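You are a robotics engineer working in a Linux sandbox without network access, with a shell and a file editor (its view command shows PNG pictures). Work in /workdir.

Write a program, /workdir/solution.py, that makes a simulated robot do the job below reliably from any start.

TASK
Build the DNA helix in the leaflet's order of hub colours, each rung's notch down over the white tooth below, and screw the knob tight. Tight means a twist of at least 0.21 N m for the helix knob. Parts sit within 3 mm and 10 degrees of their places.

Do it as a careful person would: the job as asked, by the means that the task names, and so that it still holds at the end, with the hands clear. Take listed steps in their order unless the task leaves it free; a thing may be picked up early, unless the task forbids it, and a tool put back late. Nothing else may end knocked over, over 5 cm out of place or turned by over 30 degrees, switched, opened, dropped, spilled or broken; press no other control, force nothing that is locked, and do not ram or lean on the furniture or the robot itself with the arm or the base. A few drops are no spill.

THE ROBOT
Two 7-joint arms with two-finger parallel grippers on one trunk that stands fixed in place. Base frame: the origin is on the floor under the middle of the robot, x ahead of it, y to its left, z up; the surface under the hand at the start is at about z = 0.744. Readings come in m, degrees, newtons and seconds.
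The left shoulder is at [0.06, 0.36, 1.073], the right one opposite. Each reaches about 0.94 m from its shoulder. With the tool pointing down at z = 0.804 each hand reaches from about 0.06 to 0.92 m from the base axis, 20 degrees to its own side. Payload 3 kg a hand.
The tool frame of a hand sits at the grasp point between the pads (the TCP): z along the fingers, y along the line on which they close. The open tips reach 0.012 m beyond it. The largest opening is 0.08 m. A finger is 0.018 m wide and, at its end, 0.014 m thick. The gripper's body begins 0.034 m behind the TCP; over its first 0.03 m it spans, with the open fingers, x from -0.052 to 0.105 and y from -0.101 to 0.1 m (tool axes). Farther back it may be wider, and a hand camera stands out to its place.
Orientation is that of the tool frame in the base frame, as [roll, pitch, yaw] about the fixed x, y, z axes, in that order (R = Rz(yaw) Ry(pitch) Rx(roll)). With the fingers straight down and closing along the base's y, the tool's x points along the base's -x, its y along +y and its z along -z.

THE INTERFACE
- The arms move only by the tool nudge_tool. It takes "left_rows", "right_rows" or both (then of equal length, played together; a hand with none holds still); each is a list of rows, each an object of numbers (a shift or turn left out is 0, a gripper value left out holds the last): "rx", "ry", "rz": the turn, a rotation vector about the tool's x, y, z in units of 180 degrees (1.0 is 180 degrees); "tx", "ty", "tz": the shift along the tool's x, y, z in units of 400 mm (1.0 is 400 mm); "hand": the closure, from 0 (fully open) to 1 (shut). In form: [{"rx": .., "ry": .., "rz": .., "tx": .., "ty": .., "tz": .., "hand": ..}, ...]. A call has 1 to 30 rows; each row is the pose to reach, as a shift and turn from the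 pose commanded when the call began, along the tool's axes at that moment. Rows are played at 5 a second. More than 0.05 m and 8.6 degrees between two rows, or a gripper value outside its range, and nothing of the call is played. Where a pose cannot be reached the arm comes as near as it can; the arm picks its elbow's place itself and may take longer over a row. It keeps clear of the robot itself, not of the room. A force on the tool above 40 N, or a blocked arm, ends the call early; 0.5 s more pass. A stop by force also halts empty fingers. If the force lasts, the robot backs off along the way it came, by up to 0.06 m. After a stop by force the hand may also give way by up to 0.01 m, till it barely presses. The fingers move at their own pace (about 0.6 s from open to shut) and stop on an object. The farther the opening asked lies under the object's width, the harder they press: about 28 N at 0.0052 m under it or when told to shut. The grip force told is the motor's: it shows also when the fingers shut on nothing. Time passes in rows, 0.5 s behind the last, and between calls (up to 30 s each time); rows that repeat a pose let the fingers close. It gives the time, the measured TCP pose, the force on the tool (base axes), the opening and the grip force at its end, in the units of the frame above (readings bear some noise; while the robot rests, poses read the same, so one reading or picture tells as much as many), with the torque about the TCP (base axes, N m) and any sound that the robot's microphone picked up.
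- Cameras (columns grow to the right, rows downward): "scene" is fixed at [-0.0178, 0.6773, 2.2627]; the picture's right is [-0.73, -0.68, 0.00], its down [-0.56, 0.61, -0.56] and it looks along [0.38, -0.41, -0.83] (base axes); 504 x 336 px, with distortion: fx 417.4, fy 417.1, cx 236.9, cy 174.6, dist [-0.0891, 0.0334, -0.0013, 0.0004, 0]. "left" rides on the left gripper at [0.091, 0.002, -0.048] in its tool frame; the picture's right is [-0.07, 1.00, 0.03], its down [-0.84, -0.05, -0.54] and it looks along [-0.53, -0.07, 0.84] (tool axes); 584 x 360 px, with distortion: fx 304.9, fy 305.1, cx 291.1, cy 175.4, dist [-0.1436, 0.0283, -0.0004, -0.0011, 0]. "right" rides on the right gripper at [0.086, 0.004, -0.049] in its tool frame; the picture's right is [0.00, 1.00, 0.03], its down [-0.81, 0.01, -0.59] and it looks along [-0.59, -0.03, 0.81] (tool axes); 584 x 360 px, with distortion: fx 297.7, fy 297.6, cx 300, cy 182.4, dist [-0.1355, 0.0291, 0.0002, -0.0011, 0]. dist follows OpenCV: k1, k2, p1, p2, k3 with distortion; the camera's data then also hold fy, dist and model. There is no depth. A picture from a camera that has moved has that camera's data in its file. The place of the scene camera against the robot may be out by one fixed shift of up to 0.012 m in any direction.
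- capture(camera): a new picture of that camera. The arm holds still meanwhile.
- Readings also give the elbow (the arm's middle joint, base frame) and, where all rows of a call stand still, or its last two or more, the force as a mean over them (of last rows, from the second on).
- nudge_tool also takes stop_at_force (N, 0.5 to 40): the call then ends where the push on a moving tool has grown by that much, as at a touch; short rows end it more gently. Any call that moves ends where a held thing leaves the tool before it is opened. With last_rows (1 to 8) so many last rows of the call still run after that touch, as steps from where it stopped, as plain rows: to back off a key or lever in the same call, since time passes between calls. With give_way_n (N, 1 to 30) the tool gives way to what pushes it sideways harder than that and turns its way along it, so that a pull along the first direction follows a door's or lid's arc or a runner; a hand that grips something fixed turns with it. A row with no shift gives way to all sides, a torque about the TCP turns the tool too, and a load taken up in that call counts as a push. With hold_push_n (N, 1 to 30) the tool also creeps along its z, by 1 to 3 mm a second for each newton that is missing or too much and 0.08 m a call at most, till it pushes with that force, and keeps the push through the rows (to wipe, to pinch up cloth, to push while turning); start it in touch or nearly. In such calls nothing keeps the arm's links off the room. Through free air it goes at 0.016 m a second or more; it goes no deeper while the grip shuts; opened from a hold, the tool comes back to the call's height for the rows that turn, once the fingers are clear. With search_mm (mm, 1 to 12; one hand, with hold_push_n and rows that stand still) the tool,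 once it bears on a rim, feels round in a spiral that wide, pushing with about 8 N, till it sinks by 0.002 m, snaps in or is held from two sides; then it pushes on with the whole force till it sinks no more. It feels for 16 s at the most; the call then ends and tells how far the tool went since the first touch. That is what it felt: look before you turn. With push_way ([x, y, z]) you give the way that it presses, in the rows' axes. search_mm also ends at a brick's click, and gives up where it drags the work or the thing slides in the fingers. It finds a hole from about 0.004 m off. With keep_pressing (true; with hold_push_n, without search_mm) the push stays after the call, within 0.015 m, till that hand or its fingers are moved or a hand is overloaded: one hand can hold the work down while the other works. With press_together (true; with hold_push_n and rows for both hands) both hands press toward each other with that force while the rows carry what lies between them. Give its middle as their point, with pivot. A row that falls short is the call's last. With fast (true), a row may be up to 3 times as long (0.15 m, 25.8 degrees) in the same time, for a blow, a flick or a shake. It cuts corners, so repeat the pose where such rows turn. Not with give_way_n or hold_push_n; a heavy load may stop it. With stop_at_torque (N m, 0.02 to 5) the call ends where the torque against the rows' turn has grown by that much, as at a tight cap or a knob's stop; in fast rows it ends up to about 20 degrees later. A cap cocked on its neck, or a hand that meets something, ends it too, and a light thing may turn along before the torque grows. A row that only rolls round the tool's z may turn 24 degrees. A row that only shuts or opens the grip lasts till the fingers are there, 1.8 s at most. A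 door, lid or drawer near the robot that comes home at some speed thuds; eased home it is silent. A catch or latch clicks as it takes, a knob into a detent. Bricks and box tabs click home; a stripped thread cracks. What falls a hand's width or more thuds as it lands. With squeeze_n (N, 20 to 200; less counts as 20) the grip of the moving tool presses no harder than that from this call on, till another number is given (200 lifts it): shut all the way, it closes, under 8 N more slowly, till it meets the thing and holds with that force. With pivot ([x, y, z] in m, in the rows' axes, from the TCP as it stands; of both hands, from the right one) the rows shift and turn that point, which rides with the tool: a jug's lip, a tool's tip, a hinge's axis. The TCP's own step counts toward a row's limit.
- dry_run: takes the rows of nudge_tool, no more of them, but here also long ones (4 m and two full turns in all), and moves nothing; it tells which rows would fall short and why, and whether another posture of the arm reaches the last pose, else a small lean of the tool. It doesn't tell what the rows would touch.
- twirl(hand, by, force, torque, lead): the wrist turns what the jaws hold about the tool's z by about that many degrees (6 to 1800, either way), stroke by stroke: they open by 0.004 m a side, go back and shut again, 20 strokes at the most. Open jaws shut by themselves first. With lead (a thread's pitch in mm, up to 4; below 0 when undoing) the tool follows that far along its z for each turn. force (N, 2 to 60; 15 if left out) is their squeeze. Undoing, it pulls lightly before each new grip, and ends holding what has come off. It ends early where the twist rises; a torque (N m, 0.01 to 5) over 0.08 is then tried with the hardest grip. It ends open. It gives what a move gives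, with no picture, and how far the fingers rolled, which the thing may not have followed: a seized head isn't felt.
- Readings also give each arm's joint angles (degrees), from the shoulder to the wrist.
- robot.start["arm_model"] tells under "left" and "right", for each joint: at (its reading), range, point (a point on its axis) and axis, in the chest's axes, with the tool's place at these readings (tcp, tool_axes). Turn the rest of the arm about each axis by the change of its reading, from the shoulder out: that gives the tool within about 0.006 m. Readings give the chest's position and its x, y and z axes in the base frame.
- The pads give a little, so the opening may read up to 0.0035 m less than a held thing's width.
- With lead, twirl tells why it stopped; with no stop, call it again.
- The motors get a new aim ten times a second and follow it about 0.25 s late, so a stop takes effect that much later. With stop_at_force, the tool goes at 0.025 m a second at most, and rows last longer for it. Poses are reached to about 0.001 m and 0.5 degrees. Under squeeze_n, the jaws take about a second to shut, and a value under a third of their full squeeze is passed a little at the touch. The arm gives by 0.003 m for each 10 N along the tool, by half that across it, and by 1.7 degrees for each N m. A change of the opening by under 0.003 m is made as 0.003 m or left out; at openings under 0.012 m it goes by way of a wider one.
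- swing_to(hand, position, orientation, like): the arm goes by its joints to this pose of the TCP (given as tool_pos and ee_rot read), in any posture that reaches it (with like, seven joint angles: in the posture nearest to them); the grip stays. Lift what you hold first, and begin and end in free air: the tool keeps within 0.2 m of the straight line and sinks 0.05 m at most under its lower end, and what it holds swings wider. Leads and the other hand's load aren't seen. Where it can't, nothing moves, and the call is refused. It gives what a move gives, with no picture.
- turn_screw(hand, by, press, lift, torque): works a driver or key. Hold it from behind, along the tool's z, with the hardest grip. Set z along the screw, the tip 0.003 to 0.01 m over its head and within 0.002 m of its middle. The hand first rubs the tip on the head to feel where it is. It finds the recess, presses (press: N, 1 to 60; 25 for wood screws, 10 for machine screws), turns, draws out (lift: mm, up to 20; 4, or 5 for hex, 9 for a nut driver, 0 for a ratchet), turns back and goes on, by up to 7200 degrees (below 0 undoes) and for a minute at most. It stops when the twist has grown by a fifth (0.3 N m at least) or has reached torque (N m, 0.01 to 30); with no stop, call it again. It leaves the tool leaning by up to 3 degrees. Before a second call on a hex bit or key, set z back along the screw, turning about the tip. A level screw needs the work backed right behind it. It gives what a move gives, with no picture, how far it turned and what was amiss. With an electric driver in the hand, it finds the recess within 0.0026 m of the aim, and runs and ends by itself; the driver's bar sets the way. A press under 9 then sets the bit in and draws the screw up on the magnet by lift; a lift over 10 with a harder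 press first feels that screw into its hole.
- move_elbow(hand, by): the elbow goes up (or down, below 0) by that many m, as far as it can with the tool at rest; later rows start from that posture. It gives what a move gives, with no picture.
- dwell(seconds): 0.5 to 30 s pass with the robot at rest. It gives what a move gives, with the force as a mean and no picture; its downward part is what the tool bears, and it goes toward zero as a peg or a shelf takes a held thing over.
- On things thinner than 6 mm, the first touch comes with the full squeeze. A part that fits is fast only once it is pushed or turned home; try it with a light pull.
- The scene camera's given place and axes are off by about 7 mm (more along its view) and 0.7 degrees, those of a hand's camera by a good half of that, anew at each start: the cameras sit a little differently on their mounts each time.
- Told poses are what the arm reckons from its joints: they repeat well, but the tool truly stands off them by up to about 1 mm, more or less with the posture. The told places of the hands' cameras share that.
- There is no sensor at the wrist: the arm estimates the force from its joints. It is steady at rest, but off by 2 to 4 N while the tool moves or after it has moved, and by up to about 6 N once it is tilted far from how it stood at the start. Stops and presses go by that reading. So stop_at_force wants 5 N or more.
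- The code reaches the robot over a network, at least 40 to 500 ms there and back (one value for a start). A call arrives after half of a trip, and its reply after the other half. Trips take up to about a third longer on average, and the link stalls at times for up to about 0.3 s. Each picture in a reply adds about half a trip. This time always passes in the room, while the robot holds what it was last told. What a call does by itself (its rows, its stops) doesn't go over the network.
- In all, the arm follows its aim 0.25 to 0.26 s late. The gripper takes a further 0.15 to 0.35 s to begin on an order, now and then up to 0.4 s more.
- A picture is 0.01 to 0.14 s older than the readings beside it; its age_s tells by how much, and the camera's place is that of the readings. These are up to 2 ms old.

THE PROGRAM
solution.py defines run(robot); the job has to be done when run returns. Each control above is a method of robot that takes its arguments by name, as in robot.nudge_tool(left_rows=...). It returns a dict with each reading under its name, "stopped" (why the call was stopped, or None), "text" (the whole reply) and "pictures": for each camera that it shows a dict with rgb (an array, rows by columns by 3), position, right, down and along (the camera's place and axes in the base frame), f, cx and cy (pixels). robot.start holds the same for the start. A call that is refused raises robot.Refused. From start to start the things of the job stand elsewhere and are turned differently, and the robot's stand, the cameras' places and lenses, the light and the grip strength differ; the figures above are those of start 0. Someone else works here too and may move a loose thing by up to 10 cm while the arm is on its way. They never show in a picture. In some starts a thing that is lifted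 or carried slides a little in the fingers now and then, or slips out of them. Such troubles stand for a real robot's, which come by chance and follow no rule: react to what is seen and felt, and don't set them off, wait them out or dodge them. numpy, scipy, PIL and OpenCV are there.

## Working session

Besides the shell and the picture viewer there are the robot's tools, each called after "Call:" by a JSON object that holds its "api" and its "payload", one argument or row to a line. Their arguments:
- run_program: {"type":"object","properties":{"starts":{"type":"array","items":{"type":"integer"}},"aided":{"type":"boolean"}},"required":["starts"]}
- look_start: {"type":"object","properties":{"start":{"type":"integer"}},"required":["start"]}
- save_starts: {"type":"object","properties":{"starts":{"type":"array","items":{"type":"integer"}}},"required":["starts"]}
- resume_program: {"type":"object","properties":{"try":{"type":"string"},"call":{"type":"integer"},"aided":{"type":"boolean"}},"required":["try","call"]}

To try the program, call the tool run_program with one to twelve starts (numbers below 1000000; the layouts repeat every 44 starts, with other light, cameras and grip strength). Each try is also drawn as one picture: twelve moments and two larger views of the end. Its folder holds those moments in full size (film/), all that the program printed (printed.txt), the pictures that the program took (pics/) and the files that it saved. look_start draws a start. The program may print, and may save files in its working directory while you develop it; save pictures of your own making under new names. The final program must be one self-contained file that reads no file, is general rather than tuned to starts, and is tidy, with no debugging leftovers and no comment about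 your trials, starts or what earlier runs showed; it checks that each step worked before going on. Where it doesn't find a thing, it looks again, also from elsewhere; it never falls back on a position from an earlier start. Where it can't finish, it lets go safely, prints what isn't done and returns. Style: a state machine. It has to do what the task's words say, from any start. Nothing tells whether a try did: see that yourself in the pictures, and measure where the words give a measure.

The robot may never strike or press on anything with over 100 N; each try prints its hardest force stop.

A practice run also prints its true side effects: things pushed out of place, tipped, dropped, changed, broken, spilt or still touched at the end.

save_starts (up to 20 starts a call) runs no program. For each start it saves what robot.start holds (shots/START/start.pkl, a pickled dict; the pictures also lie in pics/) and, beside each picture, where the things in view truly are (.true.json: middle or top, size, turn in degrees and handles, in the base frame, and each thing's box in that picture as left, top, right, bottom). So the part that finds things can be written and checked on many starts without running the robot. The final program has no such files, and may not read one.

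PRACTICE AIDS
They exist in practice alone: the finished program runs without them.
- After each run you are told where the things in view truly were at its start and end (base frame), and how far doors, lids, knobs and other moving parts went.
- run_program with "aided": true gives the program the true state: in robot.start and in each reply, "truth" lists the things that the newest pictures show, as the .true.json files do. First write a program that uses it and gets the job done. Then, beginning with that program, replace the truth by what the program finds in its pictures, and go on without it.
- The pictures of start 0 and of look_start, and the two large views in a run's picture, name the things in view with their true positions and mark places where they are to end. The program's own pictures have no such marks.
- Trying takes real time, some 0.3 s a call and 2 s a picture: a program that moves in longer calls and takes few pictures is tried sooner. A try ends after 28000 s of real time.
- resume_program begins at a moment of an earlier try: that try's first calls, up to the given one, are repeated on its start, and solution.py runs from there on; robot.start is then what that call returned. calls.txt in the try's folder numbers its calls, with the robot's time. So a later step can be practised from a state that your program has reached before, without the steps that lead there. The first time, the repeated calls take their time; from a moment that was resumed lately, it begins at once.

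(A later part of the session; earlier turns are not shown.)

```bash
cd /workdir && ls && ls runs | tail -30 && wc -l src/*.py && cat mk.sh ev.sh sh.sh res.py
```

```text
__pycache__
base.py
dev.py
e1.py
ed.py
ev.sh
jam.py
lg.py
lp.sh
mk.sh
mont.py
off.py
pics
res.py
runs
sh.sh
shots
sj.sh
solution.py
src
start0
summ.py
tmp
tools.py
up.py
vt.py
039_start193
039_start194
039_start208
039_start30
039_start34
039_start38
039_start40
040_start192
041_start4401
041_start4449
041_start4497
041_start4545
041_start4593
041_start4641
041_start4689
041_start4737
041_start4785
041_start4833
041_start4881
041_start4886
042_start194
042_start34
042_start4401
042_start4403
042_start4449
042_start4451
042_start4499
042_start4547
042_start4737
042_start4833
   197 src/p1_geometry.py
   637 src/p2_vision.py
   503 src/p3_motion.py
  1038 src/p4_job.py
  2375 total
#!/bin/bash
# mk.sh [dev] : builds solution.py
cd /workdir; cat src/p1_*.py src/p2_*.py src/p3_*.py src/p4_*.py > solution.py
if [ "$1" = dev ]; then cat dev.py >> solution.py; [ -n "$2" ] && cat "$2" >> solution.py; fi
python -m py_compile solution.py && wc -l solution.py
#!/bin/bash
grep -E "PRINT|lies|righting|DROP|\] pick|close|ODD|UNTANGLE|EXC" runs/$1/log.txt | sed -E 's/ [0-9]+s\]/]/; s/  +/ /g; s/, /,/g' | awk -F'[][]' -v a=${2:-0} -v b=${3:-99999} '$2>=a && $2<=b' | cut -c1-140 | head -${4:-50}
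#!/bin/bash
# sh.sh RUN a b [width]: short view of log lines between calls a and b
awk -v a=$2 -v b=$3 '{n=substr($1,2)+0} n>=a&&n<=b' /workdir/runs/$1/log.txt | grep -v capture | sed -E "s/ [0-9]+s\]/]/; s/nudge //; s/ T \[[^]]*\]//; s/ J \[[^]]*\]//; s/'stop_at_force': //; s/\{\}//; s/stopped in //; s/\((left|right) hand\): the//; s/  +/ /g; s/, /,/g" | cut -c1-${4:-150}
# res.py RUN CALL STATE [extra.py]: builds a dev solution.py that goes on from a pickled state
import sys,subprocess,glob
run,call,state=sys.argv[1],int(sys.argv[2]),sys.argv[3]
import os; at=int(os.environ.get("AT",call)); f=glob.glob(f"/workdir/runs/{run}*/st_{call:04d}_{state}.pkl")[0]; call=at
blob=open(f,'rb').read()
src=open('/workdir/off.py').read(); dec=src[src.index('def _dec'):src.index('def load_job')]
code=dec+f'''
_BLOB={blob!r}
def _resumed(robot):
    d = pickle.loads(_BLOB); _T['n'] = {call}; _T['truth'] = d['truth']
    arms = [Arm.__new__(Arm), Arm.__new__(Arm)]; readings = dict(d['readings']); readings.update({{k: v for k, v in robot.start.items() if k.startswith(('left_', 'right_', 'chest'))}})
    for a, s in zip(arms, d['arms']):
        a.failed_poses = []; a.__dict__.update({{k: _dec(v, arms) for k, v in s.items()}}); a.readings = readings; a.robot = robot
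    real = Crew.__init__; Crew.__init__ = lambda s, r: None
    job = Job(robot); Crew.__init__ = real; job.missed_at = []; job.lost_at = None
    job.__dict__.update({{k: _dec(v, arms) for k, v in d['job'].items()}}); job.arms = arms
    return job
def _go(job): job.run(State['{state.upper()}'])
def _run(robot): _go(_resumed(robot))
'''
if len(sys.argv)>4: code+=open(sys.argv[4]).read()
open('/workdir/tmp/extra.py','w').write(code)
subprocess.run(['/workdir/mk.sh','dev','/workdir/tmp/extra.py'])
print(f.split('/')[3],call)
```

```bash
cd /workdir && cp -r src tmp/src_v10 && sed -n 1,520p src/p4_job.py
```

```text
# ---------------------------------------------------------------------------- moving about
ABOVE = 0.05
MARGINS = (0.0013, 0.0003, -0.001)


class Crew:
    """The two arms in the room: routes, viewpoints, picking up and putting down."""

    def __init__(self, robot):
        readings = dict(robot.start)
        self.arms = [Arm(robot, readings, side) for side in ("left", "right")]
        self.room = Room()
        self.missed_at, self.lost_at = [], None

    def other(self, arm):
        return self.arms[arm is self.arms[0]]

    def nearest_first(self, p):
        return sorted(self.arms, key=lambda arm: gap(arm.shoulder, p))

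    def forward(self):
        """The bearing from the table's front edge to its back."""
        return bearing(self.room.sheet.R[:, 0]) if self.room.sheet else 0.0

    def bare_spots(self):
        """Places on the table in front of the leaflet, the best first: roomy, near the stand,
        within both arms' easy reach, and well off the table's edge."""
        stand = self.room.stand.p
        sheet = self.room.sheet or placed(stand + (0.32, 0.0, HEADER_HEIGHT))
        spots = sheet(level_grid(np.array([-0.45, 0.0, -HEADER_HEIGHT]), 0.16, 0.28, 0.04))
        spots = [spot for spot in map(self.room.ground, spots.reshape(-1, 3))
                 if spot[2] == self.room.table]
        obstacles = self.room.obstacles()

        def merit(spot):
            room = obstacles.distance(np.array([spot, spot + UP * 0.01])).min()
            nearest, farthest = sorted(gap(spot, arm.shoulder) for arm in self.arms)
            edgewards = max(-sheet.inverse()(spot)[0] - 0.53, 0.0)
            return (4 * min(room, 0.1) - gap(spot, stand) - 6 * edgewards
                    - 3 * max(farthest - 0.68, 0.0) - max(0.5 - nearest, 0.0))

        return sorted(spots, key=merit, reverse=True)

    def route(self, arm, goal):
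        """The cheapest free way to the goal by way of a few raised poses; None if there is none.
        With a load, height costs more. The wrist may pass straight only on an upright stretch."""
        obstacles, start, load = self.room.obstacles(), arm.aim, arm.load()
        ends = min(obstacles.clearance(arm, pose, arm.opening, load) for pose in (start, goal))
        wanted = min(0.015, ends - 0.001)
        apart = min(0.04, arm.apart(start, self.other(arm)) - 0.002)
        spare = min(0.0, arm.spare_reach(start)) - 0.004
        front = self.room.stand.p - heading(self.forward()) * 0.22 if self.room.stand else goal.p
        vias = [start, goal, Pose(front, (start.yaw + goal.yaw) / 2, (start.tilt + goal.tilt) / 2)]
        for end in (start, goal):
            vias += [end.shifted(unit(arm.shoulder - end.p) * 0.12), replace(end, tilt=0.0)]
        nodes = [goal] + [via.at_height(self.room.table + height) for via in vias
                          for height in (0.07, 0.14, 0.25, 0.33)]

        def passable(pose):
            over_end = min(gap(pose.p, start.p), gap(pose.p, goal.p)) < 1e-6
            return (arm.reaches(pose, spare, -np.inf if over_end else EASY_BEND - 2.0)
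                    and arm.apart(pose, self.other(arm)) >= apart
                    and obstacles.clearance(arm, pose, arm.opening, load) >= wanted)

        queue, done, serial = [(0.0, 0, 0.0, [start])], set(), count(1)
        while queue:
            _, _, cost, path = heappop(queue)
            here = path[-1]
            if here in done:
                continue
            if len(path) > 1 and not all(map(passable, path[-2].towards(here, 0.015, 7))):
                continue
            if here is goal:
                return path[1:]
            done.add(here)
            for node in nodes:
                height = (here.p[2] + node.p[2]) / 2 - self.room.table
                toll = 1 + 10 * height * arm.holds()
                more = cost + 0.02 + np.linalg.norm(node.p - here.p) * toll
                heappush(queue, (more + np.linalg.norm(goal.p - node.p), next(serial), more,
                                 path + [node]))
        return None

    def follow_route(self, arm, goal, within):
        other = self.other(arm)
        path = self.route(arm, goal)
        if path is None and other.held is None and other.miss(self.parking(other)) > 0.02:
            back = self.route(other, self.parking(other))
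            if back:
                other.move(*back, within=0.01)
                path = self.route(arm, goal)
        if path is None:
            raise Trouble(f"no free way for the {arm.side} hand")
        arm.move(*path, step=0.04 if arm.held is None else 0.025, within=within)

    def travel(self, arm, goal, within=0.004):
        other = self.other(arm)
        if other.held is None and arm.held is None and arm.apart(goal, other) < 0.08:
            self.park(other)
        try:
            self.follow_route(arm, goal, within)
        except Stuck:
            self.untangle(arm)
            self.follow_route(arm, goal, within)
        arm.raise_elbow()

    def parking(self, arm):
        return Pose(np.array([0.38, 0.45 * arm.sign, self.room.table + 0.33]), 0.0)

    def park(self, arm):
        if arm.miss(self.parking(arm)) > 0.02:
            self.travel(arm, self.parking(arm), within=0.01)
        if arm.wound_up():
            self.untangle(arm)

    def untangle(self, arm):
        """Lifts the stiff arm from the shoulder till it is over everything, and swings it home."""
        parking, out = self.parking(arm), arm.aim.p - arm.shoulder
        lift = max(parking.p[2] - arm.aim.p[2], 0.0)
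        swing = Rotation.from_rotvec(unit(np.cross(out, UP)) * 1.5 * lift / np.linalg.norm(out))
        high = Frame(swing.as_matrix() @ arm.aim.frame.R, arm.aim.p + UP * lift)
        self.follow_route(arm, Pose.of(high, arm.aim.yaw), within=0.06)
        arm.swing(parking)

    def vantages(self, arm, target, stances):
        """Yields those of the stances (distance, yaw, tilt) that the arm can take, as poses
        from which nothing stands before the target."""
        obstacles = self.room.obstacles()
        for distance, yaw, tilt in stances:
            pose = arm.facing(target, distance, yaw, tilt)
            eye = pose.frame(arm.mount.p)
            sight = np.linspace(eye, target + unit(eye - target) * 0.09, 25)
            if (arm.reaches(pose, 0.01) and abs(eye[1] - self.room.stand.p[1]) < 0.52
                    and obstacles.clearance(arm, pose, OPEN) > 0.02
                    and obstacles.distance(sight).min() > 0.004):
                yield pose

    def look(self, arm, target, distances, turn=0.0, tilts=(0.0, 12.0, 25.0)):
        """Takes the camera to a good place, looking about this far round from straight out
        of the shoulder, and returns its shot; None if there is no such place."""
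        yaw = bearing(target - arm.shoulder) + turn
        stances = [(distance, yaw + more, tilt) for more in (0, -20, 20) for distance in distances
                   for tilt in tilts]
        pose = next(self.vantages(arm, target, stances), None)
        if pose is None:
            return None
        self.travel(arm, pose)
        self.open_hand(arm)
        return arm.snap()

    def open_hand(self, arm):
        if arm.opening != OPEN:
            arm.spread(OPEN)

    def can_grip(self, arm, grip, thing, obstacles, margin=MARGINS[0]):
        """Whether the hand can come straight down to this grip, and go up again. A pose that
        has failed is not tried twice."""
        pose = arm.unwound(grip.on(thing))
        tips = pose.p[2] - np.abs(pose.frame.R[2]) @ (0.009, 0.0, 0.012)
        other = self.other(arm)
        return (tips > self.room.table and arm.reaches(pose, 0.002)
                and all(pose.frame.offset(failed.frame) > 0.005 for failed in arm.failed_poses)
                and all(obstacles.clearance(arm, pose.shifted(UP * rise), grip.opening) > margin
                        for rise in (0.0, 0.012, 0.025, ABOVE))
                and arm.apart(pose, other, self.parking(other)) > 0.07)

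    def missed_before(self, place):
        """Whether a last look has missed a thing here that was then found here after all."""
        return any(np.linalg.norm(place - missed) < 0.003 for missed in self.missed_at)

    def still_there(self, arm, thing):
        """A last look before the grip. It cannot judge a rung that lies askew."""
        if thing.roll or self.missed_before(thing.p):
            return True
        fit = fit_thing([arm.view()], parts_of(thing), placed(thing.p, thing.yaw),
                        flat_spread(0.003, 3.0))
        if fit.seen > 40 and (fit.support < 0.25 or gap(fit.frame.p, thing.p) > 0.005):
            self.missed_at.append(thing.p)
            return False
        return True

    def pick_up(self, arm, grip, thing):
        """Grips the thing and lifts it. False if it is no longer where it was seen. The pose
        counts as failed until the fingers hold."""
        pose = arm.unwound(grip.on(thing))
        arm.failed_poses.append(pose)
        arm.spread(grip.opening)
        self.travel(arm, pose.shifted(UP * ABOVE), within=0.001)
        if not self.still_there(arm, thing):
            arm.failed_poses.pop()
            return False
        arm.move(pose.shifted(UP * 0.026), within=0.001)
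        if arm.feel_to(pose) or arm.aim.p[2] - pose.p[2] < 0.0025:
            arm.spread(0.0)
            arm.held, arm.grip = thing, grip
        if not arm.holds():
            self.let_go(arm, grip.opening)
            return False
        arm.failed_poses.pop()
        self.room.remove(thing)
        arm.move(arm.aim.shifted(UP * ABOVE), step=0.012)
        self.check_hold(arm)
        return True

    def check_hold(self, arm):
        if not arm.holds():
            raise Trouble(f"the {arm.side} hand lost its load")

    def let_go(self, arm, opening):
        arm.spread(opening)
        arm.held = arm.grip = None
        arm.move(arm.aim.shifted(UP * ABOVE), step=0.012)

    def can_lay(self, arm, grip, thing, obstacles):
        return (obstacles.around(thing).min() > 0.028
                and arm.reaches(arm.unwound(grip.on(thing)), 0.015)
                and self.can_grip(arm, grip, thing, obstacles))

    def put_down(self, arm, target):
        """Lays the held thing down as the target says."""
        pose = arm.unwound(arm.grip.on(target))
        self.travel(arm, pose.shifted(UP * ABOVE))
        self.check_hold(arm)
        arm.move(pose.shifted(UP * 0.015), step=0.012)
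        arm.feel_to(pose, step=0.0015, force=6.0)
        self.let_go(arm, arm.grip.opening)
        self.room.add(target)

    def layings(self, arm, grip, thing, obstacles, spots=None):
        """Yields ways for the thing to lie on the bare table that suit this grip, best first."""
        for spot, turn in product(self.bare_spots()[:spots], sorted(range(-125, 126, 25), key=abs)):
            yaw = bearing(spot - arm.shoulder) + turn - grip.local.yaw
            target = replace(thing, p=spot, yaw=yaw)
            if self.can_lay(arm, grip, target, obstacles):
                yield target

    def slide_clear(self, thing):
        """Draws a thing that no grip gets at a little way towards free room and the nearer arm,
        under a light press of the shut fingers."""
        arm, obstacles = self.nearest_first(thing.p)[0], self.room.obstacles(without=thing)

        def at(shift):
            return replace(thing, p=thing.p + shift)

        def merit(shift):
            room = np.minimum(obstacles.around(at(shift)), 0.025)
            return room.min() + room.mean() - 0.4 * max(gap(at(shift).p, arm.shoulder), 0.78)

        tightest = min(obstacles.around(thing).min(), cloud_of(thing)[0, 3]) - 0.0005
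        shifts = [shift for shift in np.vstack([heading(YAWS[::4]) * way for way in (0.012, 0.03)])
                  if all(obstacles.around(at(shift * share)).min() > tightest
                         for share in (0.25, 0.5, 0.75, 1.0))]
        for shift, touch in product(sorted(shifts, key=merit, reverse=True)[:8], touches(thing)):
            if all(self.can_grip(arm, touch, way, obstacles) for way in (thing, at(shift))):
                pose = arm.unwound(touch.on(thing))
                arm.spread(0.0)
                self.travel(arm, pose.shifted(UP * ABOVE))
                arm.move(pose.shifted(UP * 0.012), step=0.012)
                arm.feel_to(pose, step=0.0015, force=6.0)
                arm.play([arm.aim] * 5 + arm.aim.towards(arm.aim.shifted(shift), 0.002, 1.0),
                         hold_push_n=6.0, push_way=(-UP @ pose.frame.R).tolist())
                arm.resume()
                arm.move(arm.aim.shifted(UP * ABOVE), step=0.012)
                return

    def rise(self, arm):
        """Takes the hand straight up till it and its load are clear of everything. A load that
        has caught on something is let down again and left there."""
        obstacles, start = self.room.obstacles(), arm.aim
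        for rise in np.arange(0.0, 0.3, 0.01):
            pose = start.shifted(UP * rise)
            if obstacles.clearance(arm, pose, arm.opening, arm.load()) > 0.012:
                break
        free = arm.feel_to(pose, step=0.005) and arm.reading("wrist_force")[2] > -9.0
        if arm.held and not free:
            arm.feel_to(start)
            self.let_go(arm, arm.grip.opening)

    def empty_hands(self):
        """Gets both hands clear, and lays what they hold on the table."""
        for arm in self.arms:
            arm.resume()
            if arm.held and not arm.holds():
                arm.spread(arm.grip.opening)
                arm.held = arm.grip = None
                self.lost_at = arm.aim.p
            self.rise(arm)
        for arm in self.arms:
            if arm.held:
                self.park(self.other(arm))
                target = next(self.layings(arm, arm.grip, arm.held, self.room.obstacles()), None)
                if target is None:
                    raise Trouble("there is no free place on the table")
                self.put_down(arm, target)


# ---------------------------------------------------------------------------- the job
HOVER = 0.008
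PROUD, ASKEW, SLACK = 0.0017, 3.5, 3.0
TRUST = 0.7
AIM_SHORT = 0.0005
TIGHT, SURELY_TIGHT = 0.21, 0.3
OVER_TOOTH = 0.0035
PATIENCE = 120
SEARCH = sorted(product(range(-4, 5), range(-2, 3)), key=lambda xy: xy[0] ** 2 + 3 * xy[1] ** 2)
CALIBRATION_STANCES = ((0.28, -70, -20.0), (0.28, -35, 15.0), (0.2, 0, -25.0), (0.26, 0, 22.0),
                       (0.2, 10, 0.0), (0.24, 45, -15.0), (0.2, 85, 5.0), (0.24, 120, -10.0))
Plan = namedtuple("Plan", "cost arm grip thing target")


class State(Enum):
    SURVEY = auto()
    CALIBRATE = auto()
    READ = auto()
    MEASURE_STAND = auto()
    FETCH = auto()
    DRAW_NEAR = auto()
    ALIGN = auto()
    THREAD = auto()
    CHECK_RUNG = auto()
    RESEAT = auto()
    RUN_DOWN = auto()
    TIGHTEN = auto()
    CHECK_KNOB = auto()
    RECOVER = auto()
    GIVE_UP = auto()
    DONE = auto()


class Job(Crew):
    """One method for each state; each returns the next state."""

    def __init__(self, robot):
        super().__init__(robot)
        self.calibrated = self.stand_measured = self.stand_yaw_known = False
        self.led_home = self.wary = False
        self.order = self.placer = self.goal = self.entry = self.misfit = self.came_from = None
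        self.survey_shots, self.looked_in_vain, self.twists = [], [], []
        self.knob_gap = 0.0
        self.patience = PATIENCE

    def run(self, state=State.SURVEY):
        """Each step uses up patience, a trouble more of it; each part that is set renews it."""
        while state is not State.DONE:
            self.patience -= 1
            try:
                following = getattr(self, state.name.lower())()
            except (Trouble, ValueError, cv2.error) as trouble:
                print(f"{state.name}: {trouble}")
                self.patience -= 4
                following = State.DONE if state is State.GIVE_UP else State.RECOVER
            self.came_from, state = state, following
            if self.patience <= 0 and state is not State.DONE:
                state = State.GIVE_UP

    # ---- looking round
    def survey(self):
        room, self.survey_shots = self.room, []
        for x, spread, yaw in ((0.6, 0.235, 0.0), (0.52, 0.15, 25.0), (0.66, 0.2, -20.0)):
            for arm in self.arms:
                for step, tilt in ((-0.04, -18.0), (0.04, -3.0)):
                    place = np.array([x + step, arm.sign * spread - 0.065, room.table + 0.375])
                    self.travel(arm, Pose(place, yaw * arm.sign, tilt))
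                    self.open_hand(arm)
                    self.survey_shots.append((arm, arm.snap()))
            if self.take_stock(self.survey_shots):
                break
        if room.stand is None or not room.rungs + room.stack:
            raise Trouble("the kit is not to be seen")
        if not self.calibrated:
            return State.CALIBRATE
        if self.order is None:
            return State.READ
        if not self.stand_measured:
            return State.MEASURE_STAND
        return self.go_on()

    def go_on(self):
        """A part that is not on the table may be on the rod."""
        room = self.room
        if len(room.rungs) + len(room.stack) < RUNG_COUNT:
            return State.CHECK_RUNG
        if len(room.stack) == RUNG_COUNT and not room.knob:
            return State.CHECK_KNOB
        room.rod_taken = False
        return State.FETCH

    def take_stock(self, shots):
        """Finds all things in these shots, and tells whether nothing is missing."""
        room, patch = self.room, self.room.patch()
        for arm in self.arms:
            arm.cast *= colour_cast([arm.develop(shot) for taker, shot in shots if taker is arm],
                                    level_grid(patch[0], 0.25, 0.4, 0.005))
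        stands = find_stands([arm.develop(shot) for arm, shot in shots], patch[0], 0.25, 0.42,
                             room.stack_parts())
        if not stands:
            return False
        if room.stand is None or gap(stands[0], room.stand.p) > 0.005:
            room.stand = Thing(stands[0], room.stand.yaw if room.stand else 0.0)
            self.stand_measured = False
        views = [arm.develop(shot, room.screens()) for arm, shot in shots]
        room.trays = find_trays(views, *patch)
        room.rungs = []
        for rung in self.rungs_in(views, 0.5):
            if room.is_free(rung.p, 0.028):
                room.rungs.append(rung)
        if self.order:
            self.add_fallen_rungs(views)
        knobs = [] if room.rod_taken and len(room.stack) == RUNG_COUNT else self.knobs_in(views)
        room.knob = Thing(min(knobs, key=self.vain_looks)) if knobs else None
        if not self.calibrated:
            return len(room.rungs) >= RUNG_COUNT - 2 and len(room.trays) == 2
        knob = room.knob is not None and not self.vain_looks(room.knob.p)
        parts = len(room.rungs) + len(room.stack) + knob + room.rod_taken
        return parts == RUNG_COUNT + 1 and len(room.trays) == 2

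    def rungs_in(self, views, support):
        """The sightings of rungs in these views, the closest first."""
        sightings = [(np.linalg.norm(rung.p - view.frame.p), rung) for view in views
                     for rung in find_rungs(view, *self.room.patch(), self.room.ground, support)]
        return [rung for _, rung in sorted(sightings, key=lambda sighting: sighting[0])]

    def add_fallen_rungs(self, views):
        """A rung that is still missing may lie askew or on another one, and so fit badly."""
        room = self.room
        missing = Counter(self.order[len(room.stack) + room.rod_taken:])
        missing.subtract(rung.colour for rung in room.rungs)
        for support in (0.45, 0.3, 0.15):
            for rung in self.rungs_in(views, support) if +missing else []:
                if (missing[rung.colour] > 0 and room.near_kit(rung.p)
                        and not self.vain_looks(rung.p) and not any(map(rung.is_like, room.rungs))):
                    room.rungs.append(rung)
                    missing[rung.colour] -= 1

    def knobs_in(self, views):
        """The places near the kit where something like the knob shows, the likeliest first."""
        room = self.room
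        middle, *halves = room.patch()
        places = find_knobs(views, middle + UP * TRAY_FLOOR / 2, *halves, 0.4)
        return [room.ground(p) for p in places if room.is_free(p, 0.025) and room.near_kit(p)]

    def vain_looks(self, place):
        """How often a close look has found nothing there."""
        return sum(gap(place, spot) < 0.02 for spot in self.looked_in_vain)

    def calibrate(self):
        """Feels the table's height, and finds how the cameras sit from views of the rungs."""
        room, shots = self.room, list(self.survey_shots)
        table = self.feel_table(self.nearest_first(room.stand.p)[0])
        for thing in [room.stand, *room.trays, *room.rungs]:
            thing.p[2] += table - room.table
        room.table = table
        for arm in self.arms:
            nearest = sorted(room.rungs, key=lambda rung: gap(rung.p, arm.shoulder))[:3]
            middle = np.mean([rung.p for rung in nearest], axis=0)
            shots += [(arm, self.look(arm, middle, (distance, distance + 0.05, distance + 0.1),
                                      turn * arm.sign, (tilt, tilt / 2)))
                      for distance, turn, tilt in CALIBRATION_STANCES]
        for _ in range(2):
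            fixes = fit_mounts([
                (self.arms.index(arm), arm.develop(shot), rung) for arm, shot in shots if shot
                for rung in find_rungs(arm.develop(shot), *room.patch(), room.ground)])
            if fixes is None:
                raise Trouble("the cameras' views do not agree")
            for arm, fix in zip(self.arms, fixes):
                arm.fix = arm.fix @ fix
        self.calibrated = True
        return State.SURVEY

    def feel_table(self, arm):
        spot = self.bare_spots()[0]
        pose = arm.unwound(Pose(spot + UP * 0.012, bearing(spot - arm.shoulder)))
        arm.spread(0.02)
        self.travel(arm, pose.shifted(UP * 0.04))
        for step in (0.002, 0.0006):
            if arm.feel_to(pose.shifted(-UP * 0.025), step, force=6.0):
                raise Trouble("the table is not to be felt")
            height = arm.tool().p[2] - 0.012
            arm.move(arm.aim.shifted(UP * 0.005))
        arm.move(pose.shifted(UP * 0.06))
        return height

    def read(self):
        room = self.room
        counts = Counter(rung.colour for rung in room.rungs)
        if counts.total() != RUNG_COUNT:
            raise Trouble(f"{counts.total()} rungs are to be seen")
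        target = room.stand.p + (0.3, 0.0, HEADER_HEIGHT)
        votes = Counter()
        for attempt, arm in enumerate(np.repeat(self.nearest_first(target), 5)):
            turn = (0, 8, -8, 16, -16)[attempt % 5] - bearing(target - arm.shoulder)
            nearest = 0.3 + 0.02 * (attempt % 3) if attempt else 0.42
            shot = self.look(arm, target, np.arange(nearest, 0.62, 0.025), turn + self.forward(),
                             (32.0, 26.0, 38.0))
            header = shot and find_header(arm.develop(shot), room.stand.p)
            if not header:
                continue
            target[1] = header.p[1] - 0.05
            reading = read_header(arm.develop(shot), header, counts)
            if reading:
                order, room.sheet = reading
                target = room.sheet((0.0, -0.05, 0.0))
                votes[order] += 1
                if 2 * votes[order] - votes.total() >= 2:
                    self.order = order
                    print("The leaflet's order:", ", ".join(order))
                    return State.SURVEY
        raise Trouble("the leaflet is not to be read")

    def measure_stand(self):
        """Finds the rod's place and the way that the topmost tooth points."""
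        room, level = self.room, len(self.room.stack)
        views = self.views_of(room.seat(level))
        base = fit_outline(views, BASE_PARTS + room.stack_parts(), room.stand.frame,
                           flat_spread(0.004, 0.0), reaches=LONG_REACHES)
        fit = fit_outline(views, BASE_PARTS + ROD_PARTS, base.frame, flat_spread(0.001, 0.0))
        if fit.support < 0.3:
            raise Trouble("the stand is not where it was")
```

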